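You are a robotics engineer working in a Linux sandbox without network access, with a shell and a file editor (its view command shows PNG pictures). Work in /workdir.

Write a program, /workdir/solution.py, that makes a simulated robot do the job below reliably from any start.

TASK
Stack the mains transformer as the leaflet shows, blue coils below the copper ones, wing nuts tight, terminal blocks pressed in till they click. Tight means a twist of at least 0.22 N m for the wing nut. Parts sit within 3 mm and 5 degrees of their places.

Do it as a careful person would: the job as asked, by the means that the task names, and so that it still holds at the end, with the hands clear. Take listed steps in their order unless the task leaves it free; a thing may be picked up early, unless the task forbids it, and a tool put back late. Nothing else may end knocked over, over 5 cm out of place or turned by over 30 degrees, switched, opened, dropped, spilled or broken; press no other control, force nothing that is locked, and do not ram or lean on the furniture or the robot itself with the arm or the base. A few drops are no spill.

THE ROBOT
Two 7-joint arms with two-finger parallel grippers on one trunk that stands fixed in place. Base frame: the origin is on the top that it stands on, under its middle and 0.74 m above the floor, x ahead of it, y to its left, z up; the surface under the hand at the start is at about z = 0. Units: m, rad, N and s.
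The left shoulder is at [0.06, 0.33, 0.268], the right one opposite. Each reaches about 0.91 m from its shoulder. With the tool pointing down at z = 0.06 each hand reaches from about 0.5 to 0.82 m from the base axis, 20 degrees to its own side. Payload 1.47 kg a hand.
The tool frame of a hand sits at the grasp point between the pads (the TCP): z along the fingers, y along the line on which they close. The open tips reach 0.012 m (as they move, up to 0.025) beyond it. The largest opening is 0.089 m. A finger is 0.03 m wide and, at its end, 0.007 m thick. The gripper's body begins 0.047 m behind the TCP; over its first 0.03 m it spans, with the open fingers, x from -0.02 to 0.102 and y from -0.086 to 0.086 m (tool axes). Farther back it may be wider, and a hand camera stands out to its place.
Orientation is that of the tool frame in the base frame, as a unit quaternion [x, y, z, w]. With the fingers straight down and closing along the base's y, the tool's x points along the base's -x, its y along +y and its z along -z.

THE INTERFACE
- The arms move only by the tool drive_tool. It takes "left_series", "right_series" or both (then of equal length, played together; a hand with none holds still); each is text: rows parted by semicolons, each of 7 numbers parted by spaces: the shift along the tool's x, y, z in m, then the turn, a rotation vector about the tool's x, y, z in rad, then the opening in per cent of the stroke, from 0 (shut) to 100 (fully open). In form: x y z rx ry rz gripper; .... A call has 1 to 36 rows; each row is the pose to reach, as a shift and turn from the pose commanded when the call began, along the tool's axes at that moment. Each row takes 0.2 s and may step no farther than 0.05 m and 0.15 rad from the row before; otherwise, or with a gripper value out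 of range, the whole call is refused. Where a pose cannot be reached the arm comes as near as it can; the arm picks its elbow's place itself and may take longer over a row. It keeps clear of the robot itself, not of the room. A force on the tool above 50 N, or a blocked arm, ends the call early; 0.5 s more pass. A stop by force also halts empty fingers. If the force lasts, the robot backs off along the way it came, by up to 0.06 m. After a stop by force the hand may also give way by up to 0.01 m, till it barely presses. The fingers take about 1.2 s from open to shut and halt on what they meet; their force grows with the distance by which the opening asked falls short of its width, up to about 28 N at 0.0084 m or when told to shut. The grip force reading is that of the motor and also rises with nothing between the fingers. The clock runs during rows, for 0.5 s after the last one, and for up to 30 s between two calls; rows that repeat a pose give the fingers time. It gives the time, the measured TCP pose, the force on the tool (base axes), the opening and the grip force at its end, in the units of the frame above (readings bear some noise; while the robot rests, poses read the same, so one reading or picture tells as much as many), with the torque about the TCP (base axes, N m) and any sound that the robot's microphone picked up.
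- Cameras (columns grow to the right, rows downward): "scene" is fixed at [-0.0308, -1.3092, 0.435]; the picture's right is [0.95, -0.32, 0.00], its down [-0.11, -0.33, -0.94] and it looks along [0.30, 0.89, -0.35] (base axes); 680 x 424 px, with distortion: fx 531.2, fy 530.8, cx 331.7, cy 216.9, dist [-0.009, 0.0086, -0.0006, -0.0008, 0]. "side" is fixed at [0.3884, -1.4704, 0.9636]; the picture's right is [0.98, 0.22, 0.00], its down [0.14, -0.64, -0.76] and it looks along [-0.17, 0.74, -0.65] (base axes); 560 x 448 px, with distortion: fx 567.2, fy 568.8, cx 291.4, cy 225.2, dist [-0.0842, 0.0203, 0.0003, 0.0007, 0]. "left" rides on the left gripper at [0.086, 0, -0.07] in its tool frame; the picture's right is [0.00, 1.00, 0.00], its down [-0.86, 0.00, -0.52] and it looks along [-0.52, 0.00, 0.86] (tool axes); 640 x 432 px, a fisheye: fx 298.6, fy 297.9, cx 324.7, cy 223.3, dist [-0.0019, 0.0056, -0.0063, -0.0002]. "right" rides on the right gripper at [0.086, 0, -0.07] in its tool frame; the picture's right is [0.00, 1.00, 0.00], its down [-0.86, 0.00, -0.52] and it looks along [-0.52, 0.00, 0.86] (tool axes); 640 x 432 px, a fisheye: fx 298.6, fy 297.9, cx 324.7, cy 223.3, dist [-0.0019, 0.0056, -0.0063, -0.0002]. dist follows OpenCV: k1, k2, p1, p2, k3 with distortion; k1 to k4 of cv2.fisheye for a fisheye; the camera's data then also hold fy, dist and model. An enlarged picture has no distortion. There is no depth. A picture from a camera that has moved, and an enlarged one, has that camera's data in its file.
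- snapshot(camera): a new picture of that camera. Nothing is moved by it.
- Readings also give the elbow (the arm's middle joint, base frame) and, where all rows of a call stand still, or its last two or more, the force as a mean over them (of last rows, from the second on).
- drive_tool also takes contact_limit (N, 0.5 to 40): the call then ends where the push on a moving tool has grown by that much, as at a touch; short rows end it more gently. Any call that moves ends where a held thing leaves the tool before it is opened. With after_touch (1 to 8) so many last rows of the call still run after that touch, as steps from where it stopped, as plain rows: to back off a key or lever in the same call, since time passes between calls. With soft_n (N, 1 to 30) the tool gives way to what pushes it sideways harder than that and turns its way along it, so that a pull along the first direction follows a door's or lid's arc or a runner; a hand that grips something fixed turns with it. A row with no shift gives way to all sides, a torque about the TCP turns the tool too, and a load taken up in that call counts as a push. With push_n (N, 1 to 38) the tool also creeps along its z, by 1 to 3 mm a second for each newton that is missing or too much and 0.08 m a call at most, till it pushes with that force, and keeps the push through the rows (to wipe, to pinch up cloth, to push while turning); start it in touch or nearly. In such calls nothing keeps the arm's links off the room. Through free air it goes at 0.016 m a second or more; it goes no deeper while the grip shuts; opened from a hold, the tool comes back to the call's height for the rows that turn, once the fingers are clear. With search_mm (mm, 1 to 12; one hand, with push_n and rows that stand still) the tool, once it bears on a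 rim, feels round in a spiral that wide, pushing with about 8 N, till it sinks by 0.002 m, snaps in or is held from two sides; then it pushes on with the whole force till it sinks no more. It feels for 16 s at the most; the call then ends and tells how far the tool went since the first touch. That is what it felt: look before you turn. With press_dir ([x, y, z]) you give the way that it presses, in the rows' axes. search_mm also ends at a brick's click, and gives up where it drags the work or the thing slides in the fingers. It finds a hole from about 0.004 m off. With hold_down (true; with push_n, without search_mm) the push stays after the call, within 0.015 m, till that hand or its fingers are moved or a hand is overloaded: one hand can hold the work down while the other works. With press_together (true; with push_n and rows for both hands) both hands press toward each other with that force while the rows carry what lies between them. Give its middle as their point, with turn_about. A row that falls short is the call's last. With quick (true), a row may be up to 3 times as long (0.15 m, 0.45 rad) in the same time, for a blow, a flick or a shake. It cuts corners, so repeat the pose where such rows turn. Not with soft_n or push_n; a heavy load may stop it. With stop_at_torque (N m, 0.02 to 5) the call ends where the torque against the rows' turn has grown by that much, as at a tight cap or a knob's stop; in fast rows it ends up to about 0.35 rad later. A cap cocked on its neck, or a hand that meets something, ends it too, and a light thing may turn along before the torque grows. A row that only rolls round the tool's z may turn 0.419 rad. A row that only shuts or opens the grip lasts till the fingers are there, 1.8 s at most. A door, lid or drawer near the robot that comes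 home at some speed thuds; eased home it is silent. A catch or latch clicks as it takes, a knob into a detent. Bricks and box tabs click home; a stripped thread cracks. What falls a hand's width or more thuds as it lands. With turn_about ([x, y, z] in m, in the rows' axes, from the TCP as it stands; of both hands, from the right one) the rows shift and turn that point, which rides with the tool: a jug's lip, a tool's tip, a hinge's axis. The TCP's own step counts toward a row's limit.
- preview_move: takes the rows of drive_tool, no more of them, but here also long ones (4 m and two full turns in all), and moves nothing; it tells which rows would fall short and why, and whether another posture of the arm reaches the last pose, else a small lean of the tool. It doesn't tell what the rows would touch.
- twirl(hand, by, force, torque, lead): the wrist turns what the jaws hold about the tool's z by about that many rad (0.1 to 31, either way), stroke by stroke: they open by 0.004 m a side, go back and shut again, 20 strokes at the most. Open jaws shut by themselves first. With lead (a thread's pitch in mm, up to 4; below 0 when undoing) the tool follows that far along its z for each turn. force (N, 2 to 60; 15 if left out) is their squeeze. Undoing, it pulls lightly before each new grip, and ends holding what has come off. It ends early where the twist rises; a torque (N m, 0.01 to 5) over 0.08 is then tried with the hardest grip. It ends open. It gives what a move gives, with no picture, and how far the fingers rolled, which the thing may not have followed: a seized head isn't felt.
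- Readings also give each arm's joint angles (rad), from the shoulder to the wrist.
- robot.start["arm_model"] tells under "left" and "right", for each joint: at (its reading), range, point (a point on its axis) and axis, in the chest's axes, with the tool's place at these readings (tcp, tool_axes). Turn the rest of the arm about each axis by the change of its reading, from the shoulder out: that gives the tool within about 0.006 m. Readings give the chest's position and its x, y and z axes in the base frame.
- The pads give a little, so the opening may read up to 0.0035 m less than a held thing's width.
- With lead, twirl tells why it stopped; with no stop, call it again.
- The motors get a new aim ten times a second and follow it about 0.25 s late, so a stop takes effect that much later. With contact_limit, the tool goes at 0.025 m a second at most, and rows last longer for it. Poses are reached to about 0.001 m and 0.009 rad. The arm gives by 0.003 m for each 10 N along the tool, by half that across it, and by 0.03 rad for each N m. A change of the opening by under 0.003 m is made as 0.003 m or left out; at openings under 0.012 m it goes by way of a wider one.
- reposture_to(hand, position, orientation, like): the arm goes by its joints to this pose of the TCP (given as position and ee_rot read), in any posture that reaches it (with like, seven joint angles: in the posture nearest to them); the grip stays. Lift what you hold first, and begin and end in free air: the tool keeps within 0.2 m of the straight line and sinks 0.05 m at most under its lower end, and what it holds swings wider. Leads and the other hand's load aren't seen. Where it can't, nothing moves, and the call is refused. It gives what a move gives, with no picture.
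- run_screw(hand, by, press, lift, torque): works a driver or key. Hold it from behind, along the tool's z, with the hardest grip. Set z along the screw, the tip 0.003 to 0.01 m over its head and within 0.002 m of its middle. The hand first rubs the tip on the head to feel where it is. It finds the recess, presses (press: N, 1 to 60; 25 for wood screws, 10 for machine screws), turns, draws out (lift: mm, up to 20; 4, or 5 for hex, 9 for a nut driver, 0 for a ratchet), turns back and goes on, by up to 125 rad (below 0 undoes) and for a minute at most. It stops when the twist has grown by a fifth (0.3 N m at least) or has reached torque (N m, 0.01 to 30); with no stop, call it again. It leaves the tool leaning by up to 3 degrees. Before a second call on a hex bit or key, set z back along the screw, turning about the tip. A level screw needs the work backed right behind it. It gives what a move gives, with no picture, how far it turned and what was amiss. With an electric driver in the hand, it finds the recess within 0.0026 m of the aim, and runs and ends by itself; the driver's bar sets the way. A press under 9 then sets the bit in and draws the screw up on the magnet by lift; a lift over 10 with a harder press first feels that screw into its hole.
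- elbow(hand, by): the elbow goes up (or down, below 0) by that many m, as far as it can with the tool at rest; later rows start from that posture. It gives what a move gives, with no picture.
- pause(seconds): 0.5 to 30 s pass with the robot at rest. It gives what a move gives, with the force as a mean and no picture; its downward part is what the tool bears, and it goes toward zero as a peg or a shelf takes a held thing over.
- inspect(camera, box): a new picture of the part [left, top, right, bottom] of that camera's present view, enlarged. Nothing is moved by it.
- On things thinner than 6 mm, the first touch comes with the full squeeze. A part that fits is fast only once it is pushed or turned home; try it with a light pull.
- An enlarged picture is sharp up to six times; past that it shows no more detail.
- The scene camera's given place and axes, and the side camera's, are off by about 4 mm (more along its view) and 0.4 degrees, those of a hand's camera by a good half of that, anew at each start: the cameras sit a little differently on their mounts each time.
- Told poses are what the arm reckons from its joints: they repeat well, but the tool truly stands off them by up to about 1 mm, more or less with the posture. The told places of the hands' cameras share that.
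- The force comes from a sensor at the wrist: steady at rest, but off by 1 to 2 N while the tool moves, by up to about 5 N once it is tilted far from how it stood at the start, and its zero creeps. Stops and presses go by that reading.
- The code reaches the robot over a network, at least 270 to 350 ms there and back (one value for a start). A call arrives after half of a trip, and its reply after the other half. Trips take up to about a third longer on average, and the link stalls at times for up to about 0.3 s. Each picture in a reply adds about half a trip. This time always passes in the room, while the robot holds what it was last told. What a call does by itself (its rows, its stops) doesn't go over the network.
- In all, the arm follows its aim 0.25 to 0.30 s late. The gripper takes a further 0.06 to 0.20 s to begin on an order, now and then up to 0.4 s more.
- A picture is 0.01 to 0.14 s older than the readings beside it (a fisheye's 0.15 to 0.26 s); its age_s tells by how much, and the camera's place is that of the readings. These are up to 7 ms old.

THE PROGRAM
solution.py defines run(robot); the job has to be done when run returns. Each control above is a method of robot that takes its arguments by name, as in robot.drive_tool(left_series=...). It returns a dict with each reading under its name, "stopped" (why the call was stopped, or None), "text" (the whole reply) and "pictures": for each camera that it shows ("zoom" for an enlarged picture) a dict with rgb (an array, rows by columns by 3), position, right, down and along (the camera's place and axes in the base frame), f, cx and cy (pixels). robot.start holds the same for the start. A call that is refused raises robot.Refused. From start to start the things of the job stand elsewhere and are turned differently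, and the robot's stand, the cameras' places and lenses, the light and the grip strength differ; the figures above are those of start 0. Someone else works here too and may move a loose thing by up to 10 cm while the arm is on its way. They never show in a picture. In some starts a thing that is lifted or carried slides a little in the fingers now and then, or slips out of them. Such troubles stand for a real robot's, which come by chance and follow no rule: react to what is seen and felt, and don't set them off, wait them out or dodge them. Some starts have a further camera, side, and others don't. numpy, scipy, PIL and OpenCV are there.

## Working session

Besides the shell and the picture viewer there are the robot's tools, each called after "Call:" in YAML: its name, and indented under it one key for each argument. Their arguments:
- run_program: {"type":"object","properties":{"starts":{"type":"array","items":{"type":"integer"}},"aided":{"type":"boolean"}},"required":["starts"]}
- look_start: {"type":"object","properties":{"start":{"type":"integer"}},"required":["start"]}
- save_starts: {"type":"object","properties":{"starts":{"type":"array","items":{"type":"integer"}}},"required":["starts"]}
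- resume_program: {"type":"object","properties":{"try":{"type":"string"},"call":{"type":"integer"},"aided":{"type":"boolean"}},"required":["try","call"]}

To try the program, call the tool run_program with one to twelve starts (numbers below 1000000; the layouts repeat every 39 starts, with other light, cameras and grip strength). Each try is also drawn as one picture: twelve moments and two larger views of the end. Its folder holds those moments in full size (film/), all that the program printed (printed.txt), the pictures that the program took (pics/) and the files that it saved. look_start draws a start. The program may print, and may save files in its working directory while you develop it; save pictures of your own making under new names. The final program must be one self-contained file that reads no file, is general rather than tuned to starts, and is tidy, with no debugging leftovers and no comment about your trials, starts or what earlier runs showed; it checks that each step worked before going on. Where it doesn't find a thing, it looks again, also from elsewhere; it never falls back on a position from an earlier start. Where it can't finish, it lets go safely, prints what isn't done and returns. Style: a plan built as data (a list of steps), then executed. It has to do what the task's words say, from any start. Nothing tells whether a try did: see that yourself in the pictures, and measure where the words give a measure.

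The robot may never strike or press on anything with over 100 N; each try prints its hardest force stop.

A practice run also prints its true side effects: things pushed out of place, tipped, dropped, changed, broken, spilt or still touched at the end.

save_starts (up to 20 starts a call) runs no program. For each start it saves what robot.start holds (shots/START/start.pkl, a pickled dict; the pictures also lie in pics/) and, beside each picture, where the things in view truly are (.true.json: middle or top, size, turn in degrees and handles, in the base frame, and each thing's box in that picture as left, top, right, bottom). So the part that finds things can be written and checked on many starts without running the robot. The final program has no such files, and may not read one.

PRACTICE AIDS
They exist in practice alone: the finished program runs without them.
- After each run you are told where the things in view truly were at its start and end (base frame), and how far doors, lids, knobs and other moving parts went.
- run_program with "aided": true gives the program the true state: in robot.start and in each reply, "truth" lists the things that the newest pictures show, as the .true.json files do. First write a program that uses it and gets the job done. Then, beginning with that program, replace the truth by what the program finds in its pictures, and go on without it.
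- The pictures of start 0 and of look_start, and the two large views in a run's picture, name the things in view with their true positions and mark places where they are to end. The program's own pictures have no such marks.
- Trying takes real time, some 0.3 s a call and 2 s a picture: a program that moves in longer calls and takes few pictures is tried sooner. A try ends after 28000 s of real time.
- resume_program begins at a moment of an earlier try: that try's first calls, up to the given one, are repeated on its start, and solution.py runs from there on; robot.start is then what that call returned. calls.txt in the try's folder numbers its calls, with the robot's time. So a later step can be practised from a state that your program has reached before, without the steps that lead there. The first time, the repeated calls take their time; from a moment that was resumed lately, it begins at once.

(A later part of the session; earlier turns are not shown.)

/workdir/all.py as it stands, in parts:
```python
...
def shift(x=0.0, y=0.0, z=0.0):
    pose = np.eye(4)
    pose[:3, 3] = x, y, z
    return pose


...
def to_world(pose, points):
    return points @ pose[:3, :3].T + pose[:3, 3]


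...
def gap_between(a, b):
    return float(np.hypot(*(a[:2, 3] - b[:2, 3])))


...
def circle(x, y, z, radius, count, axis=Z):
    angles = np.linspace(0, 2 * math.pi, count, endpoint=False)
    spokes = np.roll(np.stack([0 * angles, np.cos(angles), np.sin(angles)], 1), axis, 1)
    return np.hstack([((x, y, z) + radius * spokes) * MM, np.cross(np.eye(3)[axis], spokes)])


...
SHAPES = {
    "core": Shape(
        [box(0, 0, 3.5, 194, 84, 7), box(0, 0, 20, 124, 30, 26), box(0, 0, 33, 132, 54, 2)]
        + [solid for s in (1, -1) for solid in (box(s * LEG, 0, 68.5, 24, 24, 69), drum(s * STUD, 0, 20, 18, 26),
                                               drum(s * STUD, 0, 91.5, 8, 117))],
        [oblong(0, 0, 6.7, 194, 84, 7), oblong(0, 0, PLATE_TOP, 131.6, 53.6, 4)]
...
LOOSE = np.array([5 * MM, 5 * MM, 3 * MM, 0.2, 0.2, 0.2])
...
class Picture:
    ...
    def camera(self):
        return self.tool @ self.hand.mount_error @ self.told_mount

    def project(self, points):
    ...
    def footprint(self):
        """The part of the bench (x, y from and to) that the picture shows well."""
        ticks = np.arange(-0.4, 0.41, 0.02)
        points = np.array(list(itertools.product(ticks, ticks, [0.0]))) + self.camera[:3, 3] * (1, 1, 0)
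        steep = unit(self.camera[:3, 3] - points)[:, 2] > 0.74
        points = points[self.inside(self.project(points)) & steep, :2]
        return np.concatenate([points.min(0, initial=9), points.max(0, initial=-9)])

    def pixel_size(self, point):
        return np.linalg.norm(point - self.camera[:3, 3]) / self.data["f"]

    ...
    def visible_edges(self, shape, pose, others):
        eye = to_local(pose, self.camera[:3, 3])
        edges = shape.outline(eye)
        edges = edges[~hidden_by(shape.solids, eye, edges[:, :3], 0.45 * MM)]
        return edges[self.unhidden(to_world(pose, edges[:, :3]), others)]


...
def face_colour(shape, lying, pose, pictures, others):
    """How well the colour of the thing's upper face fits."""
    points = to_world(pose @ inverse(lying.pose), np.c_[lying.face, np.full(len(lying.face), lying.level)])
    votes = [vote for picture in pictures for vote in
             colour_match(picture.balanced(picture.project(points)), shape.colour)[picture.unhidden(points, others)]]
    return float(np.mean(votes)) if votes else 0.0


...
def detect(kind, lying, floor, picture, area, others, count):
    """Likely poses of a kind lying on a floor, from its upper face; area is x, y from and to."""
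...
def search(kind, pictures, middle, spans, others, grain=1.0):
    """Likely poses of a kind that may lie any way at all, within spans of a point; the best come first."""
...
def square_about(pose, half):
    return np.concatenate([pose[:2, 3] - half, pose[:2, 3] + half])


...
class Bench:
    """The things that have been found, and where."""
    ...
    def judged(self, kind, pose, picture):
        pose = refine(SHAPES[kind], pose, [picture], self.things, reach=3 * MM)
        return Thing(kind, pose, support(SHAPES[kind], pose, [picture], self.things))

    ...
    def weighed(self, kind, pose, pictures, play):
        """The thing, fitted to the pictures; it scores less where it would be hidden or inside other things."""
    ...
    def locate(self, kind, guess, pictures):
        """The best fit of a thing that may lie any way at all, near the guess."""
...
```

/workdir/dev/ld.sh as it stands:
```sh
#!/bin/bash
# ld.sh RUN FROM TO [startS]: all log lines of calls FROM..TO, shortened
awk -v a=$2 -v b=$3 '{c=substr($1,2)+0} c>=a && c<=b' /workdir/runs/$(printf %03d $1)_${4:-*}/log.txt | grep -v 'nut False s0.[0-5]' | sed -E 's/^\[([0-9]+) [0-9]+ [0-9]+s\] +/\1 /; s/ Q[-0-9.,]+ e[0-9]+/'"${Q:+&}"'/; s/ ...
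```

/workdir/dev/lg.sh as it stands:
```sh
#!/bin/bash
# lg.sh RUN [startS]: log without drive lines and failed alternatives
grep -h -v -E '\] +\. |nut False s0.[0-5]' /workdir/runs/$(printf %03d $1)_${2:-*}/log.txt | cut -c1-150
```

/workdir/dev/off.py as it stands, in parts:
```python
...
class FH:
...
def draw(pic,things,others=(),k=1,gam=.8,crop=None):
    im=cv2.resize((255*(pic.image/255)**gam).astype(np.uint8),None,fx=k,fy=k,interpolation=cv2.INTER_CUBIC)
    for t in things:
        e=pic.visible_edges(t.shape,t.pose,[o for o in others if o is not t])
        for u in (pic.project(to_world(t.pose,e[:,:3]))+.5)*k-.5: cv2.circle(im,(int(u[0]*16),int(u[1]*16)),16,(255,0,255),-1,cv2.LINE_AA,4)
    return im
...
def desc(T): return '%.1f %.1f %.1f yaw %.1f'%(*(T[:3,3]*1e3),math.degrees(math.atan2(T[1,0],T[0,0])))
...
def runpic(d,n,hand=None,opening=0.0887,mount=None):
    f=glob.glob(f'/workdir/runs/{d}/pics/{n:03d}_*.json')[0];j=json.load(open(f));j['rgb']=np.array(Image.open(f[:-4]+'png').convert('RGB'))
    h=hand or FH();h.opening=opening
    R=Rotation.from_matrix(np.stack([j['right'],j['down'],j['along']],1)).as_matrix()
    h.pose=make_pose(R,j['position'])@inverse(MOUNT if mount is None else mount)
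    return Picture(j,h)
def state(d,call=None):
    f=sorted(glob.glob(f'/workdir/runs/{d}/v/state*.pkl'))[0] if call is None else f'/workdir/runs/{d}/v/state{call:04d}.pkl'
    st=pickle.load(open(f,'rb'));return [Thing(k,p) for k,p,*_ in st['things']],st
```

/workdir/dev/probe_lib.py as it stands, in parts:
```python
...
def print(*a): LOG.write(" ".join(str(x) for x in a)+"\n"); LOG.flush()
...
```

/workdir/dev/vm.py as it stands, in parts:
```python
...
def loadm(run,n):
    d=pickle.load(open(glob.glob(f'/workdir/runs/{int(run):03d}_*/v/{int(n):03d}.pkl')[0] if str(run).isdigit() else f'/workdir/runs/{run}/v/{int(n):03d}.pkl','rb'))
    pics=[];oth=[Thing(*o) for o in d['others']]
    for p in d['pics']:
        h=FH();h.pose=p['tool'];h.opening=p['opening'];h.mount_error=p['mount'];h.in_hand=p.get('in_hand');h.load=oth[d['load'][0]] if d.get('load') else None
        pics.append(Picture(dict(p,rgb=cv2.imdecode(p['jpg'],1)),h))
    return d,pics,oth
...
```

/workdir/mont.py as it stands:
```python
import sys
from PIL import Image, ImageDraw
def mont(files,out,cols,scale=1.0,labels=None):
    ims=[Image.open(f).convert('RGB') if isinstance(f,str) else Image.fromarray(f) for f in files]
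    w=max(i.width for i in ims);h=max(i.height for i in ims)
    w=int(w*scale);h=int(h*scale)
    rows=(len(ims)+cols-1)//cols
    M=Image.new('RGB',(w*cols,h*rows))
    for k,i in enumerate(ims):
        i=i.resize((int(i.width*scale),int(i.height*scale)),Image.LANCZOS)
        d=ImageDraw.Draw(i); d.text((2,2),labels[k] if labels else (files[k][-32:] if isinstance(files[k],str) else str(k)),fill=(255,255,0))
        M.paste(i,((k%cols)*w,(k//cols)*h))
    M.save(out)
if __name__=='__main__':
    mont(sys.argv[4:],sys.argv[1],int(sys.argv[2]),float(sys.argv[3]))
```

View /workdir/pics/m1.png

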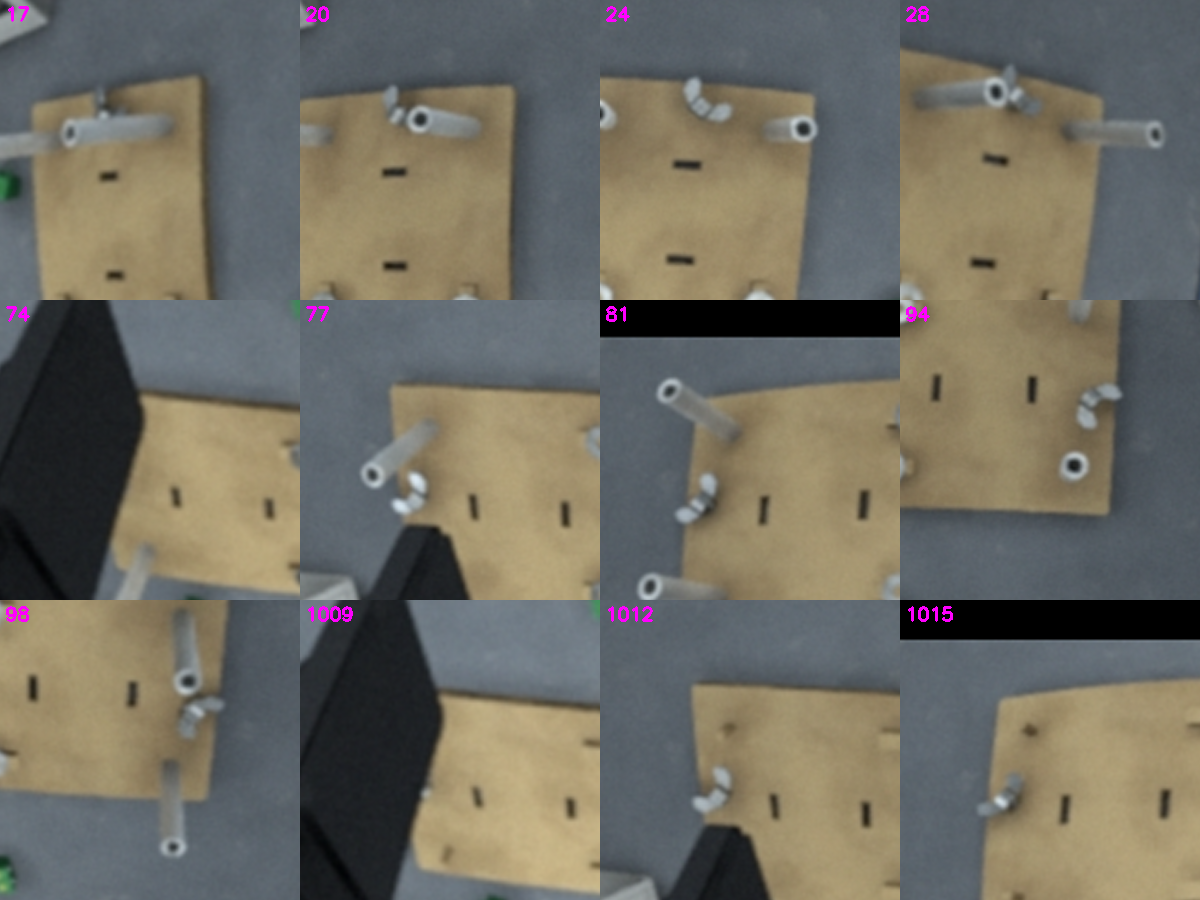

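```bash
cd /workdir; cat > dev/t31.py <<'E'
from off import *
d=sys.argv[1];P=np.array([float(v) for v in sys.argv[2:4]]+[18])*1e-3;kind=sys.argv[4]
things,st=state(d)
b=Bench();b.things=[t for t in things if gap_between(t.pose,shift(*P))>.02 or t.kind!=kind];b.area=st['area']
sh=SHAPES[kind]
for n in map(int,sys.argv[5:]):
    h=FH();f=glob.glob(f'/workdir/runs/{d}/pics/{n:03d}_*.json')[0];h.mount_error=st['mount']['left' if 'left' in f else 'right'][0]
    p=runpic(d,n,h);print('pic',n,'px %.2f'%(p.pixel_size(P)*1e3),p.footprint(),p.camera[:3,3])
    for lying in sh.rests[:3]:
      for floor in (0,.01):
        for pose in detect(kind,lying,floor,p,square_about(shift(*P),.03),b.things,2):
            t=b.judged(kind,pose,p)
            print('  ',floor,desc(pose),'col %.2f'%face_colour(sh,lying,pose,[p],b.things),'->',desc(t.pose),'s %.2f'%t.score)
E
python3 dev/t31.py 038_start13 450 -335 nut 24 81 94
```

```text
pic 24 px 1.53 [ 0.02 -0.7   0.7   0.1 ] [ 0.42 -0.3   0.47]
   0 469.9 -324.9 8.0 yaw -113.7 col 1.00 -> 469.2 -327.1 8.0 yaw -104.9 s 0.24
   0.01 454.5 -347.3 18.0 yaw 52.8 col 1.00 -> 453.4 -345.8 18.0 yaw 50.7 s 0.94
   0.01 464.3 -340.3 18.0 yaw -8.1 col 1.00 -> 465.5 -342.6 18.0 yaw -15.2 s 0.52
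   0 472.7 -331.9 8.0 yaw -140.1 col 1.00 -> 474.0 -331.7 8.0 yaw -145.1 s 0.17
   0 468.5 -348.7 8.0 yaw 132.0 col 1.00 -> 469.4 -347.9 8.0 yaw 134.6 s 0.01
   0.01 455.9 -347.3 18.0 yaw 52.8 col 1.00 -> 453.4 -345.8 18.0 yaw 52.5 s 0.88
   0.01 460.1 -359.9 18.0 yaw -175.3 col 1.00 -> 458.1 -357.7 18.0 yaw -177.6 s 0.31
   0 468.5 -354.3 8.0 yaw -34.5 col 1.00 -> 469.6 -354.9 8.0 yaw -33.6 s 0.08
   0.01 455.9 -348.7 18.0 yaw 44.0 col 1.00 -> 453.3 -345.8 18.0 yaw 49.3 s 0.90
   0.01 464.3 -338.9 18.0 yaw -0.0 col 1.00 -> 462.1 -341.2 18.0 yaw -0.8 s 0.46
pic 81 px 1.75 [-0.18 -0.5   0.62  0.18] [ 0.22 -0.22  0.47]
   0 467.1 -359.9 8.0 yaw -166.5 col 1.00 -> 467.8 -359.3 8.0 yaw -159.9 s -0.04
   0 471.3 -343.1 8.0 yaw 8.8 col 1.00 -> 470.9 -341.9 8.0 yaw 16.7 s 0.04
   0.01 454.5 -347.3 18.0 yaw 52.8 col 1.00 -> 453.7 -345.4 18.0 yaw 50.2 s 0.86
   0.01 461.5 -357.1 18.0 yaw -166.5 col 1.00 -> 460.9 -356.9 18.0 yaw -169.6 s 0.27
   0 469.9 -340.3 8.0 yaw -140.1 col 1.00 -> 467.4 -340.9 8.0 yaw -141.9 s 0.16
   0 476.9 -355.7 8.0 yaw -60.9 col 1.00 -> 475.7 -354.7 8.0 yaw -56.9 s 0.07
   0.01 458.7 -352.9 18.0 yaw -157.7 col 1.00 -> 458.6 -351.6 18.0 yaw -148.6 s 0.24
   0.01 433.5 -355.7 18.0 yaw -8.1 col 0.50 -> 433.1 -355.2 18.0 yaw 4.8 s 0.22
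   0 471.3 -343.1 8.0 yaw 8.8 col 1.00 -> 470.1 -341.4 8.0 yaw 21.5 s 0.06
   0 475.5 -327.7 8.0 yaw 70.4 col 1.00 -> 473.2 -326.8 8.0 yaw 60.9 s 0.32
   0.01 455.9 -348.7 18.0 yaw 44.0 col 1.00 -> 453.3 -345.4 18.0 yaw 42.3 s 0.62
   0.01 465.7 -340.3 18.0 yaw 8.8 col 1.00 -> 465.1 -338.6 18.0 yaw 16.3 s 0.08
pic 94 px 1.54 [ 0.02 -0.81  0.82 -0.13] [ 0.42 -0.41  0.47]
   0 469.9 -324.9 8.0 yaw -122.5 col 1.00 -> 469.3 -322.0 8.0 yaw -127.4 s 0.17
   0 469.9 -348.7 8.0 yaw -78.5 col 1.00 -> 468.5 -348.9 8.0 yaw -71.4 s 0.16
   0.01 451.7 -345.9 18.0 yaw 61.6 col 1.00 -> 452.1 -345.9 18.0 yaw 50.4 s 0.82
   0.01 458.7 -355.7 18.0 yaw -166.5 col 1.00 -> 458.7 -355.3 18.0 yaw -161.6 s 0.38
   0 469.9 -324.9 8.0 yaw -122.5 col 1.00 -> 470.4 -326.2 8.0 yaw -118.6 s 0.38
   0 474.1 -350.1 8.0 yaw -52.1 col 1.00 -> 471.4 -349.3 8.0 yaw -41.4 s -0.01
   0.01 454.5 -347.3 18.0 yaw 52.8 col 1.00 -> 452.1 -346.0 18.0 yaw 49.9 s 0.82
   0.01 458.7 -359.9 18.0 yaw -175.3 col 1.00 -> 456.9 -357.7 18.0 yaw -174.2 s 0.27
   0 478.3 -329.1 8.0 yaw 26.4 col 1.00 -> 475.2 -327.5 8.0 yaw 25.4 s 0.02
   0.01 453.1 -348.7 18.0 yaw 44.0 col 1.00 -> 451.8 -345.9 18.0 yaw 49.7 s 0.68
   0.01 462.9 -341.7 18.0 yaw -16.9 col 1.00 -> 461.3 -342.9 18.0 yaw -17.5 s 0.43
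```

```bash
cd /workdir; W=190 bash dev/ld.sh 38 597 640 start15 | cut -c1-190 | head -50; cat dev/vm.py
```

```text
597 measure#91 washer True s0.99 (322.9 -156.9 136.4 y50.4 t0.1) moved [ 0.32 -0.08  0.  ] 0.1deg
597 LEG nut (231.3 -289.5 18.0 y-76.8 t0.0) left w39 (223.6 -291.3 38.2 h13 l-15) -> (443.9 -108.0 28.2 h-120 l-15) stop 28.1s
599 . r 26  (185.1 -647.5 360.1 h-68 l-0) op 48.4 g0 F [-0.6, 0.0, 0.6] Tz 0.0  
601 . l 36  (558.0 102.8 275.4 h41 l0) op 50.8 g0 F [0.7, 0.0, -1.1] Tz -0.01  
602 . l 21  (221.7 -289.9 108.5 h13 l-15) op 50.8 g0 F [0.9, 0.2, -1.4] Tz -0.01  
603 measure#94 nut True s1.00 (229.6 -294.1 18.0 y-75.0 t18.3) moved [-1.67 -4.57  0.  ] 1.8deg
603 TROUBLE in take : the nut lies a little differently
603 LEG nut (229.6 -294.1 18.0 y-75.0 t18.3) left w38 (219.0 -296.9 38.4 h15 l-15) -> (445.5 -105.4 28.4 h-120 l-15) stop 51.5s
604 . l 2  (218.9 -296.9 108.2 h15 l-15) op 50.8 g0 F [1.0, 0.1, -1.6] Tz -0.02  
605 measure#95 nut True s1.02 (229.7 -293.7 18.0 y-75.0 t18.3) moved [0.08 0.37 0.  ] 0.0deg
606 . l 2  (219.4 -295.8 83.5 h15 l-15) op 50.8 g0 F [1.1, 0.1, -1.7] Tz -0.02  
607 . l 15 {'cl': 3} (218.9 -296.6 42.5 h15 l-15) op 50.8 g0 F [1.3, 0.2, -1.4] Tz -0.01  
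608 . l 18 {'cl': 2} (219.0 -296.3 35.5 h15 l-15) op 50.8 g0 F [0.8, 0.6, -0.6] Tz 0.0 stop 18 (left)
609 . l 2  (218.9 -296.3 37.1 h15 l-15) op 0.0 g22 F [1.3, -0.6, -0.3] Tz -0.03 stop 1 (left): the held thing left the tool; the commanded pose is now the measured one 
610 . l 2  (218.8 -296.1 36.9 h15 l-15) op 49.6 g0 F [0.9, 0.0, -1.4] Tz -0.02  
611 . l 3  (219.4 -296.6 108.6 h15 l-15) op 49.6 g0 F [1.3, -0.1, -1.3] Tz -0.02  
611 TROUBLE in take : the fingers did not close on the nut
611 LEG nut (229.7 -293.7 18.0 y-75.0 t18.3) left w38 (219.1 -296.6 38.4 h15 l-15) -> (445.5 -105.4 28.4 h-120 l-15) stop 96.5s
612 . l 2  (219.3 -296.5 108.2 h15 l-15) op 49.6 g0 F [1.4, -0.1, -1.5] Tz -0.02  
613 TROUBLE in take : the nut is not where it was
613 > seek
615 . l 12  (213.5 -123.9 320.4 h40 l-0) op 88.4 g0 F [1.0, 0.3, -1.5] Tz 0.0  
618 . l 17  (213.6 -162.0 333.9 h-35 l26) op 88.4 g0 F [0.9, 0.0, -1.9] Tz -0.04  
621 . l 31  (157.0 -142.8 315.5 h176 l-8) op 88.4 g0 F [0.8, 0.2, -1.7] Tz -0.01  
622 SEARCH#101 nut [ 229.67 -293.72   80.  ] 3 views
624 . l 36  (323.3 579.1 354.1 h25 l0) op 88.4 g0 F [0.6, 0.2, -1.4] Tz -0.01  
625 . l 9  (182.7 646.0 359.4 h69 l0) op 88.4 g0 F [1.1, 0.0, -1.5] Tz -0.01  
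627 . r 36  (279.7 -319.6 209.6 h117 l-0) op 88.4 g0 F [-0.6, 0.4, 0.8] Tz 0.0  
630 . r 21  (280.0 -319.5 210.5 h43 l26) op 88.4 g0 F [-0.7, -0.1, 1.0] Tz -0.03  
633 . r 22  (279.8 -319.4 309.9 h-32 l0) op 88.4 g0 F [-0.6, 0.1, 0.6] Tz -0.01  
636 . r 14  (279.3 -319.3 210.4 h-106 l-9) op 88.4 g0 F [-0.5, -0.1, 1.0] Tz -0.02  
637 LOCATE#102 nut guess (216.6 -322.6 10.6 y81.5 t3.8) -> (220.4 -327.4 10.5 y77.8 t0.0) slant 0 s0.05 4 views 17s None
639 . r 36  (274.6 -279.3 209.9 h128 l-0) op 88.4 g0 F [-0.4, 0.2, 0.9] Tz -0.01  
from off import *
def loadm(run,n):
    d=pickle.load(open(glob.glob(f'/workdir/runs/{int(run):03d}_*/v/{int(n):03d}.pkl')[0] if str(run).isdigit() else f'/workdir/runs/{run}/v/{int(n):03d}.pkl','rb'))
    pics=[];oth=[Thing(*o) for o in d['others']]
    for p in d['pics']:
        h=FH();h.pose=p['tool'];h.opening=p['opening'];h.mount_error=p['mount'];h.in_hand=p.get('in_hand');h.load=oth[d['load'][0]] if d.get('load') else None
        pics.append(Picture(dict(p,rgb=cv2.imdecode(p['jpg'],1)),h))
    return d,pics,oth
if __name__=='__main__':
    ims=[]
    for n in sys.argv[2:]:
        d,pics,oth=loadm(sys.argv[1],n)
        ims+=[draw(p,[Thing(d['kind'],d['after'])],oth) for p in pics]
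    mont(ims,'/workdir/pics/m1.png',min(3,len(ims)),.8 if len(ims)>2 else 1)
```

```bash
cd /workdir; cat mont.py; python3 dev/vm.py 038_start15 95 101
```

```text
import sys
from PIL import Image, ImageDraw
def mont(files,out,cols,scale=1.0,labels=None):
    ims=[Image.open(f).convert('RGB') if isinstance(f,str) else Image.fromarray(f) for f in files]
    w=max(i.width for i in ims);h=max(i.height for i in ims)
    w=int(w*scale);h=int(h*scale)
    rows=(len(ims)+cols-1)//cols
    M=Image.new('RGB',(w*cols,h*rows))
    for k,i in enumerate(ims):
        i=i.resize((int(i.width*scale),int(i.height*scale)),Image.LANCZOS)
        d=ImageDraw.Draw(i); d.text((2,2),labels[k] if labels else (files[k][-32:] if isinstance(files[k],str) else str(k)),fill=(255,255,0))
        M.paste(i,((k%cols)*w,(k//cols)*h))
    M.save(out)
if __name__=='__main__':
    mont(sys.argv[4:],sys.argv[1],int(sys.argv[2]),float(sys.argv[3]))
```

View /workdir/pics/m1.png

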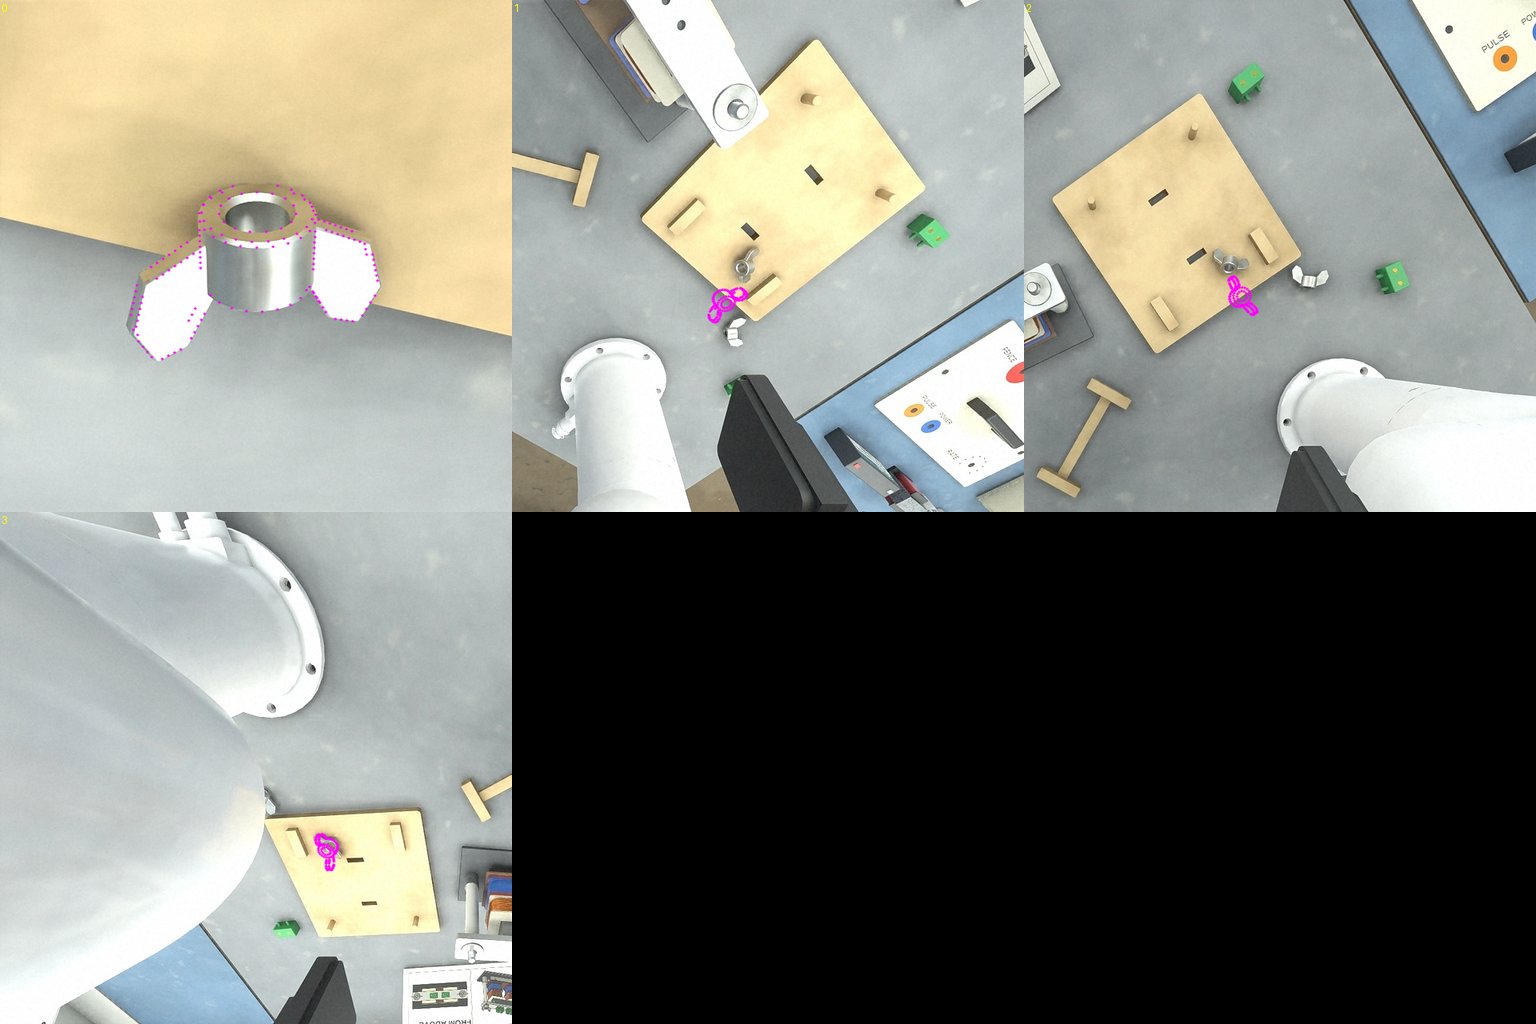

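```bash
cd /workdir; cat dev/t28.py; cat > dev/t32.py <<'E'
from vm import *
d,pics,oth=loadm(sys.argv[1],sys.argv[2]);b=Bench();b.things=oth;kind=d['kind'];mid=d['before'][:3,3]
print([(t.kind,(t.pose[:3,3]*1e3).round()) for t in oth if t.kind in('board','nut','terminal','washer')])
t0=time.time()
for p in itertools.islice(search(kind,pics,mid,(.15,.15,.08),oth,1.5),10):
    t=b.weighed(kind,p,pics,LOOSE);print(desc(p),'->',desc(t.pose),'%.2f'%t.score,'%.0fs'%(time.time()-t0))
if len(sys.argv)>3:
    t=b.locate(kind,shift(*(float(v)*1e-3 for v in sys.argv[3:6])),pics);print(desc(t.pose),t.score,t.pose)
    mont([draw(p,[t],oth) for p in pics],'/workdir/pics/m1.png',3,.7)
E
python3 dev/t32.py 038_start15 101 272 -335 20
```

```text
from vm import *
import re,multiprocessing as mp
cases=[]
for f in sorted(glob.glob('/workdir/runs/03[57]*/log.txt')):
    run=f.split('/')[3];L=open(f).read()
    for m in re.finditer(r'SEARCH#(\d+) ([a-z ]+) \[',L):
        n=int(m.group(1));k=m.group(2)
        if k=='washer':continue
        x=re.search(r'LOCATE#%d .*-> \((\S+) (\S+) (\S+) .* s(\S+) '%(n+1),L)
        t=np.array([float(x.group(i)) for i in(1,2,3)])/1e3 if x else None
        if (run,n)==('037_start12',97): t=np.array([.377,-.283,.149])
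        cases.append((run,n,k,t))
G=float(sys.argv[1])
def one(c):
    run,n,k,t=c;d,pics,oth=loadm(run,n);b=Bench();b.things=oth;t0=time.time()
    g=list(itertools.islice(search(k,pics,d['before'][:3,3],(.15,.15,.08),oth,G),6));t1=time.time()
    W=[b.weighed(k,p,pics,LOOSE) for p in g]
    return '%s#%d %-11s %3.0fs+%.0f '%(run[1:].replace('_start','.'),n,k,t1-t0,time.time()-t1)+' '.join('%s%.2f'%('*' if t is not None and np.linalg.norm(w.pose[:3,3]-t)<.012 else '',w.score) for w in W)+(' '+desc(max(W,key=lambda w:w.score).pose) if t is None else '')
for o in mp.Pool(2).imap(one,cases): print(o,flush=True)
[('board', array([ 322., -298.,    0.])), ('washer', array([350.,   3., 137.])), ('washer', array([ 323., -157.,  136.])), ('terminal', array([ 398., -433.,    9.])), ('terminal', array([ 154., -450.,    9.])), ('nut', array([ 204., -382.,    8.]))]
216.0 -323.0 9.8 yaw 83.5 -> 216.6 -322.8 10.1 yaw 81.7 0.37 28s
216.0 -272.3 9.8 yaw 83.5 -> 216.8 -273.4 8.1 yaw 85.6 0.21 28s
216.0 -235.2 3.0 yaw 83.5 -> 216.9 -236.1 1.0 yaw 86.4 -0.57 28s
216.0 -297.6 3.0 yaw 83.5 -> 216.5 -297.5 1.5 yaw 83.6 -0.57 28s
257.0 -202.1 3.0 yaw 9.6 -> 257.3 -202.3 3.0 yaw 9.3 -0.38 28s
294.0 -200.1 9.8 yaw 23.5 -> 293.9 -201.5 10.8 yaw 24.9 0.20 29s
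184.8 -379.5 3.0 yaw 52.3 -> 185.7 -380.2 2.3 yaw 53.5 -0.57 29s
204.3 -350.3 3.0 yaw 94.9 -> 205.2 -349.8 3.0 yaw 90.9 -0.49 29s
282.3 -159.2 3.0 yaw -47.1 -> 284.2 -159.3 0.6 yaw -46.8 -0.32 29s
93.2 -266.4 16.7 yaw 154.2 -> 93.3 -268.1 15.7 yaw 151.2 0.29 29s
260.8 -321.7 17.0 yaw -143.6 0.7574199364465243 [[-0.8  -0.31  0.51  0.26]
 [-0.59  0.41 -0.69 -0.32]
 [ 0.01 -0.86 -0.51  0.02]
 [ 0.    0.    0.    1.  ]]
```

```bash
cd /workdir; cat > dev/crop.py <<'E'
from vm import *
def crops(pics,things,oth,S=.07,N=400):
    ims=[]
    for p in pics:
        P=things[0].pose[:3,3];u=p.project(P);h=S/2/p.pixel_size(P);k=N/2/h
        im=cv2.warpAffine(p.image,np.array([[k,0,N/2-u[0]*k],[0,k,N/2-u[1]*k]]),(N,N),flags=cv2.INTER_CUBIC).clip(0,255).astype(np.uint8)
        for t in things:
            e=p.visible_edges(t.shape,t.pose,[o for o in oth if o is not t])
            for v in (p.project(to_world(t.pose,e[:,:3]))-u)*k+N/2: cv2.circle(im,(int(v[0]*16),int(v[1]*16)),18,(255,0,255),-1,cv2.LINE_AA,4)
        ims.append(im)
    return ims
E
sed -i 's/^from vm import \*/from crop import */; s/mont(\[draw(p,\[t\],oth) for p in pics\],.\/workdir\/pics\/m1.png.,3,.7)/mont(crops(pics,[t],oth),"\/workdir\/pics\/m1.png",4,1)/; s/^for p in itertools.islice(search(kind,pics,mid,(.15,.15,.08),oth,1.5),10):/for p in itertools.islice(search(kind,pics,mid,(.15,.15,.08),oth,1.5),10) if len(sys.argv)<4 else []:/' dev/t32.py; python3 dev/t32.py 038_start15 101 262 -322 20
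```

```text
[('board', array([ 322., -298.,    0.])), ('washer', array([350.,   3., 137.])), ('washer', array([ 323., -157.,  136.])), ('terminal', array([ 398., -433.,    9.])), ('terminal', array([ 154., -450.,    9.])), ('nut', array([ 204., -382.,    8.]))]
260.8 -321.7 17.0 yaw -143.6 0.758661222657489 [[-0.81 -0.31  0.51  0.26]
 [-0.59  0.41 -0.69 -0.32]
 [ 0.01 -0.86 -0.51  0.02]
 [ 0.    0.    0.    1.  ]]
```

View /workdir/pics/m1.png

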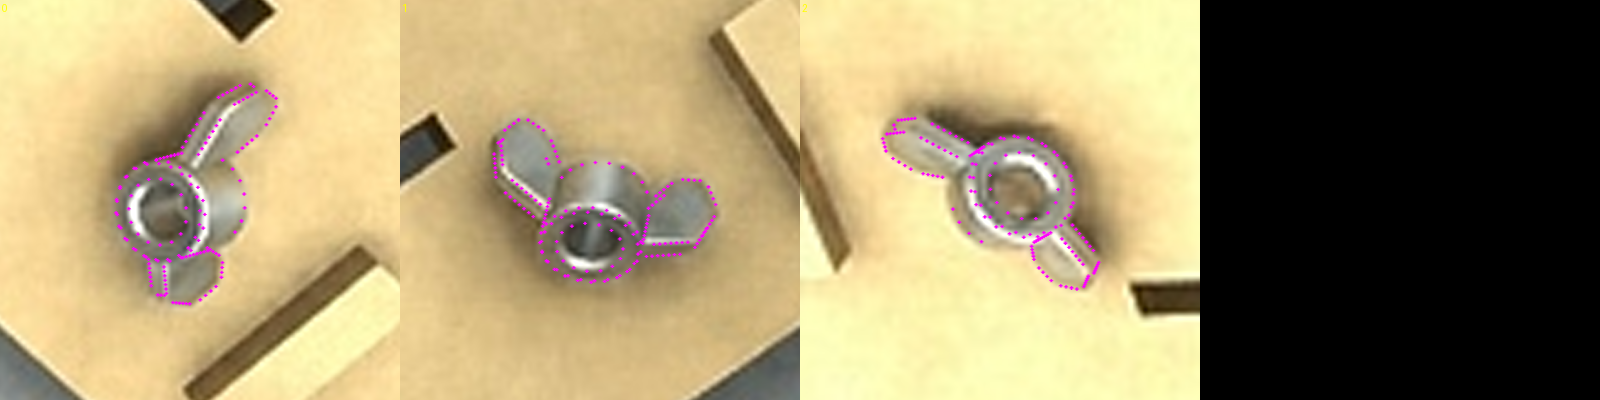

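```bash
cd /workdir; W=200 bash dev/ld.sh 38 156 175 start13; echo; Q=1 W=230 bash dev/ld.sh 38 412 436 start16
```

```text
156 . r 2  (411.4 115.5 68.9 h20 l-0) op 62.2 g0 F [0.2, 0.3, 0.2] Tz -0.01  
157 . r 15 {'cl': 3} (411.6 114.6 27.7 h20 l-0) op 62.2 g0 F [0.3, 0.2, 0.1] Tz 0.0  
158 . r 18 {'cl': 2} (411.5 114.7 21.0 h20 l-0) op 62.2 g0 F [0.1, -0.1, 0.3] Tz -0.01 stop 17 (right)
159 . r 2  (411.7 115.9 23.0 h20 l0) op 50.0 g25 F [-0.8, 0.7, 3.2] Tz -0.03  
160 . r 2  (411.2 114.9 61.4 h20 l0) op 50.0 g26 F [0.0, 0.4, -0.2] Tz -0.01  
162 . r 11  (408.4 -77.3 137.7 h8 l-0) op 50.0 g26 F [-0.2, 0.1, -0.1] Tz 0.0  
163 LOAD#7 spacer held s1.03 [-0.   -0.42 -0.07] [ 0.11 -0.3  -0.26]
164 measure#8 core True s0.85 (369.4 -82.2 -0.2 y7.3 t0.1) moved [ 0.14  0.05 -0.25] 0.1deg
165 . r 20 {'cl': 6} (408.1 -77.7 119.6 h7 l-0) op 50.0 g25 F [-0.1, 0.3, -0.3] Tz 0.0  
166 . r 16 {'cl': 7} (407.8 -72.3 84.6 h7 l0) op 34.8 g26 F [-0.5, 3.2, -1.2] Tz -0.24 stop 12 (right): the held thing left the tool; the commanded pose is now the measured one 
167 . r 2  (408.1 -72.7 84.8 h7 l0) op 34.8 g26 F [-0.4, 3.5, -1.1] Tz 0.17  
168 . r 2  (408.0 -72.8 84.9 h7 l0) op 34.8 g26 F [-1.3, 3.2, 2.2] Tz 0.63  
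169 . r 3  (407.7 -73.3 160.5 h7 l0) op 0.0 g8 F [-0.1, 0.2, -0.4] Tz 0.01  
169 TROUBLE in deliver : the spacer slipped from the fingers
169 > seek
171 . r 30  (184.8 -647.1 362.9 h-68 l0) op 0.0 g21 F [-0.3, 0.2, -0.6] Tz -0.01  
173 . l 35  (395.5 -12.9 320.1 h65 l0) op 88.8 g0 F [0.1, -0.1, 0.0] Tz 0.0  
175 . elbow l  {'hand': 'left', 'by': 0.2} (395.6 -12.7 320.2 h65 l0) op 88.8 g0 F [-0.3, -0.1, -0.1] Tz 0.0  {'left hand out of reach, approached as far as the arm can': 'row 1'}

412 LOCATE#45 copper coil guess (36.6 -109.3 14.2 y51.0 t0.6) -> (36.8 -109.3 14.0 y51.1 t0.0) slant 0 s1.03 6 views 11s None
412 LEG copper coil (36.8 -109.3 14.0 y51.1 t0.0) left w64 (39.3 -110.0 29.4 h165 l45) -> (142.5 -192.7 29.4 h165 l45) stop 9.2s
414 . r 34  (181.1 -647.1 358.9 h-69 l-0) op 88.7 g0 F [0.2, -0.1, -0.2] Tz 0.0 Q-0.5,-0.5,-0.5,2.1,-0.2,1.5,0.2 e54  
415 . elbow l  {'hand': 'left', 'by': 0.2} (184.3 646.8 359.1 h69 l-0) op 88.7 g0 F [-0.4, -0.3, 0.2] Tz 0.02 Q-0.6,-0.5,-0.4,2.1,-0.2,1.5,0.2 e55  {'left hand out of reach, approached as far as the arm can': 'row 1'}
417 . l 36  (300.8 -46.2 149.4 h-172 l17) op 76.0 g0 F [-0.9, -0.7, 0.6] Tz -0.01 Q0.6,0.1,0.3,2.1,0.2,1.1,-2.2 e55  
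418 . l 9  (39.1 -110.3 100.5 h165 l45) op 76.0 g0 F [-0.9, -1.2, 0.0] Tz -0.13 Q0.8,0.4,0.5,2.0,0.5,1.2,-2.4 e52  
419 measure#46 copper coil True s1.10 (36.1 -109.4 14.0 y51.4 t0.0) moved [-0.62 -0.09  0.02] 0.3deg
420 . l 2  (38.8 -110.0 74.2 h165 l45) op 76.0 g0 F [-0.7, -0.6, 0.4] Tz -0.07 Q0.8,0.5,0.5,2.0,0.5,1.1,-2.4 e50  
421 . l 15 {'cl': 3} (39.6 -109.8 32.8 h165 l45) op 76.0 g0 F [-0.4, -0.6, 0.4] Tz -0.06 Q0.8,0.6,0.5,2.0,0.5,1.0,-2.4 e49  
422 . l 5 {'cl': 2} (39.7 -109.9 29.6 h165 l45) op 76.0 g0 F [-0.6, -1.2, 0.4] Tz -0.12 Q0.8,0.6,0.5,2.0,0.5,1.0,-2.4 e48  
423 . l 2  (38.9 -109.8 29.9 h165 l45) op 65.7 g26 F [-0.6, 0.2, 3.2] Tz -0.06 Q0.8,0.6,0.5,2.0,0.5,1.0,-2.4 e48  
424 . l 2  (39.3 -110.3 69.2 h165 l45) op 65.7 g27 F [-0.5, -1.2, -0.9] Tz -0.13 Q0.8,0.5,0.5,2.0,0.5,1.1,-2.4 e50  
424 > put
424 > straighten
425 . l 5  (38.9 -109.4 239.9 h165 l45) op 65.7 g27 F [-0.9, -0.8, -1.5] Tz -0.09 Q0.7,0.2,0.6,1.9,0.6,1.5,-2.2 e55  
426 . l 5  (44.9 -107.8 250.3 h165 l45) op 65.7 g27 F [-0.8, -0.6, -1.4] Tz -0.08 Q0.7,0.2,0.6,1.9,0.6,1.5,-2.2 e55  {'left hand out of reach, approached as far as the arm can': 'row 1 (row 1: the arm would meet the other arm; sho
427 . repos l  {'hand': 'left'} (145.7 -88.6 342.8 h-111 l13) op 40.9 g1 F [-0.3, 0.1, 1.3] Tz 0.03 Q1.1,-0.3,0.2,2.1,0.2,1.2,-0.7 e56 stopped (left): the held thing left the tool; the commanded pose is now the measured one {'hear
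428 . repos l  {'hand': 'left'} (230.7 -53.4 399.7 h165 l0) op 0.0 g22 F [-0.6, -0.8, 0.1] Tz 0.02 Q1.2,-0.2,-0.0,1.7,0.0,1.6,-2.3 e57  
430 . l 17  (144.4 -192.8 65.4 h165 l45) op 0.0 g23 F [-0.9, -0.9, 0.5] Tz -0.1 Q1.1,0.8,0.1,1.5,0.5,1.4,-2.4 e44  
430 TROUBLE in swing : the copper coil slipped from the fingers
430 > seek
430 > straighten
431 . l 5  (143.6 -192.5 188.1 h165 l45) op 70.1 g0 F [-0.2, -1.4, 1.2] Tz -0.14 Q1.1,0.6,0.1,1.4,0.5,1.6,-2.3 e48  {'left hand out of reach, approached as far as the arm can': 'row 3 (row 3: the arm would meet the other arm; shor
432 . l 6  (146.7 -187.7 196.7 h165 l45) op 88.3 g0 F [-0.8, -0.9, 0.1] Tz -0.09 Q1.1,0.6,0.1,1.4,0.5,1.7,-2.3 e48  {'left hand out of reach, approached as far as the arm can': 'row 1 (row 1: the arm would meet the other arm; shor
432 TROUBLE in swing : the left arm finds no way there
432 > straighten
433 . l 2  (146.7 -187.8 196.8 h165 l45) op 88.3 g0 F [-0.7, -0.9, -0.1] Tz -0.1 Q1.1,0.6,0.1,1.4,0.5,1.7,-2.3 e48  {'left hand out of reach, approached as far as the arm can': 'row 1 (row 1: the arm would meet the other arm; shor
434 . l 6  (146.7 -187.8 196.8 h165 l45) op 88.3 g0 F [-0.7, -0.8, 0.0] Tz -0.09 Q1.1,0.6,0.1,1.4,0.5,1.7,-2.3 e48  {'left hand out of reach, approached as far as the arm can': 'row 1 (row 1: the arm would meet the other arm; shor
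434 TROUBLE in swing : the left arm finds no way there
434 > straighten
435 . l 2  (146.7 -187.8 196.8 h165 l45) op 88.3 g0 F [-0.7, -0.8, -0.1] Tz -0.09 Q1.1,0.6,0.1,1.4,0.5,1.7,-2.3 e48  {'left hand out of reach, approached as far as the arm can': 'row 1 (row 1: the arm would meet the other arm; sho
436 . l 6  (146.7 -187.8 196.8 h165 l45) op 88.3 g0 F [-0.7, -0.7, 0.0] Tz -0.08 Q1.1,0.6,0.1,1.4,0.5,1.7,-2.3 e48  {'left hand out of reach, approached as far as the arm can': 'row 1 (row 1: the arm would meet the other arm; shor
436 TROUBLE in swing : the left arm finds no way there
436 > straighten
```

```bash
cd /workdir; cat dev/pl.py dev/t21.py dev/t30.py; bash dev/lg.sh 38 start16 | grep -E "TROUBLE|LOCATE|SEARCH|LEG|SLID" | cut -c1-170 | head -22 | tail -9
```

```text
exec(open('/workdir/dev/off.py').read())
class OH:
    def __init__(s,name,start):
        s.name=name;s.arm=Arm(start["arm_model"][name], make_pose(np.transpose(start["chest axes"]), start["chest position"]));s.calibrated=True;s.load=None
def planner(d,call=None):
    f=sorted(glob.glob(f'/workdir/runs/{d}/v/state*.pkl'))[-1] if call is None else f'/workdir/runs/{d}/v/state{call:04d}.pkl'
    st=pickle.load(open(f,'rb'));b=Bench();b.things=[]
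    for k,p,f,x in st['things']:
        t=Thing(k,p);b.things.append(t)
        if f:b.fitted[t]=f
    for t,f in b.fitted.items(): b.fitted[t]=Seat(f[0],b.of_kind(f[1])[0])
    b.area=st['area'];b.room.pose=st['room']
    return Planner(b,[OH(n,st['start']) for n in('right','left')]),st
def tl(T): return '(%.1f %.1f %.1f h%.0f l%.0f)'%(*(T[:3,3]*1e3),math.degrees(math.atan2(T[0,1],-T[1,1])),math.degrees(lean_of(T)))
def why(p,hand,thing,pose,g,placing=False,rise=0):
    tool=pose@g.tool;j,c=hand.arm.solve(tool[None]);out=[tl(tool),'ik %.1f'%c[0],'up %.1f'%hand.arm.solve(raised(tool,.07)[None])[1][0],np.round(j[0],1)]
    for nm,balls in(('hand',moved_balls(tool,hand_balls(g.width+.012))),('link',hand.arm.link_balls(j)[0])):
        r=[(o.kind,round(1e3*min(clearance(balls+np.r_[0,0,h,0],[o]) for h in(0,.035,.07)))) for o in p.bench.obstacles(hand,thing)]
        out+=[nm,[x for x in r if x[1]<3]]
    return out
exec(open('/workdir/dev/pl.py').read())
import collections
def explain(d,call,kind,near):
    p,st=planner(d,call)
    t=min(p.bench.loose(kind),key=lambda t:np.hypot(*(t.pose[:2,3]-near)))
    print(d,kind,desc(t.pose),'slant',slant_of(t.shape,t.pose),[(o.kind,desc(o.pose)) for o in p.bench.things if o is not t and (o.kind=='leaflet' or gap_between(o.pose,t.pose)<.13)])
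    for name,grips in(('reg',grips_of(kind)),('rough',rough_grips(t))):
        c=p.costs(t,[t.pose],False,grips=grips)[0] if grips else np.zeros((2,0))
        print(name,len(grips),'finite',np.isfinite(c).sum(1),np.sort(c.ravel())[:5])
        n=0
        for g in grips:
            tool=t.pose@g.tool
            if abs(tool[2,1])<.12 and LEANS[0]-.03<lean_of(tool)<LEANS[1]+.03 and name=='reg' and n<14:
                print('  ',why(p,p.hands[0],t,t.pose,g));n+=1
    return p,t
if __name__=='__main__':
    print(sorted(glob.glob('/workdir/runs/037_start13/v/state*'))[-2:],sorted(glob.glob('/workdir/runs/037_start15/v/state*'))[-2:])
    explain('037_start13',554,'sleeve',(.473,.071))
    explain('037_start15',None,'nut',(.201,-.383))
exec(open('/workdir/dev/pl.py').read())
def go(d,call,kind,near,x,z,rise,leans=LEANS):
    p,st=planner(d,call);core=p.bench.of_kind('core')[0]
    t=min(p.bench.loose(kind),key=lambda t:np.hypot(*(t.pose[:2,3]-near)));t0=time.time()
    try:
        l=p.first_leg(t,Seat(shift(x*MM,0,z*MM),core,rise*MM,leans));print(d,kind,desc(t.pose),l.hand.name,tl(l.start),tl(l.end),l.last,l.grip.width,l.grip.rough,'%.1f'%l.grip.cost,'%.0fs'%(time.time()-t0))
    except Trouble as e: print(d,kind,e,'%.0fs'%(time.time()-t0))
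go('037_start13',554,'sleeve',(.473,.071),81,80,117)
go('037_start15',532,'nut',(.205,-.38),81,156.3,4.2,(LEANS[0],QUARTER))
go('037_start15',532,'nut',(.227,-.28),81,156.3,4.2,(LEANS[0],QUARTER))
go('037_start4',None,'copper coil',(.079,-.228),38,88,29)
[357 864 807s] TROUBLE in take : the copper coil slipped from the fingers
[369 886 817s] TROUBLE in swing : the left arm finds no way there
[385 930 833s] SEARCH#44 copper coil [  36.05 -106.63   80.  ] 5 views
[412 1019 901s] LOCATE#45 copper coil guess (36.6 -109.3 14.2 y51.0 t0.6) -> (36.8 -109.3 14.0 y51.1 t0.0) slant 0 s1.03 6 views 11s None
[412 1019 911s] LEG copper coil (36.8 -109.3 14.0 y51.1 t0.0) left w64 (39.3 -110.0 29.4 h165 l45) -> (142.5 -192.7 29.4 h165 l45) stop 9.2s
[430 1080 930s] TROUBLE in swing : the copper coil slipped from the fingers
[432 1084 937s] TROUBLE in swing : the left arm finds no way there
[434 1089 944s] TROUBLE in swing : the left arm finds no way there
[436 1094 948s] TROUBLE in swing : the left arm finds no way there
```

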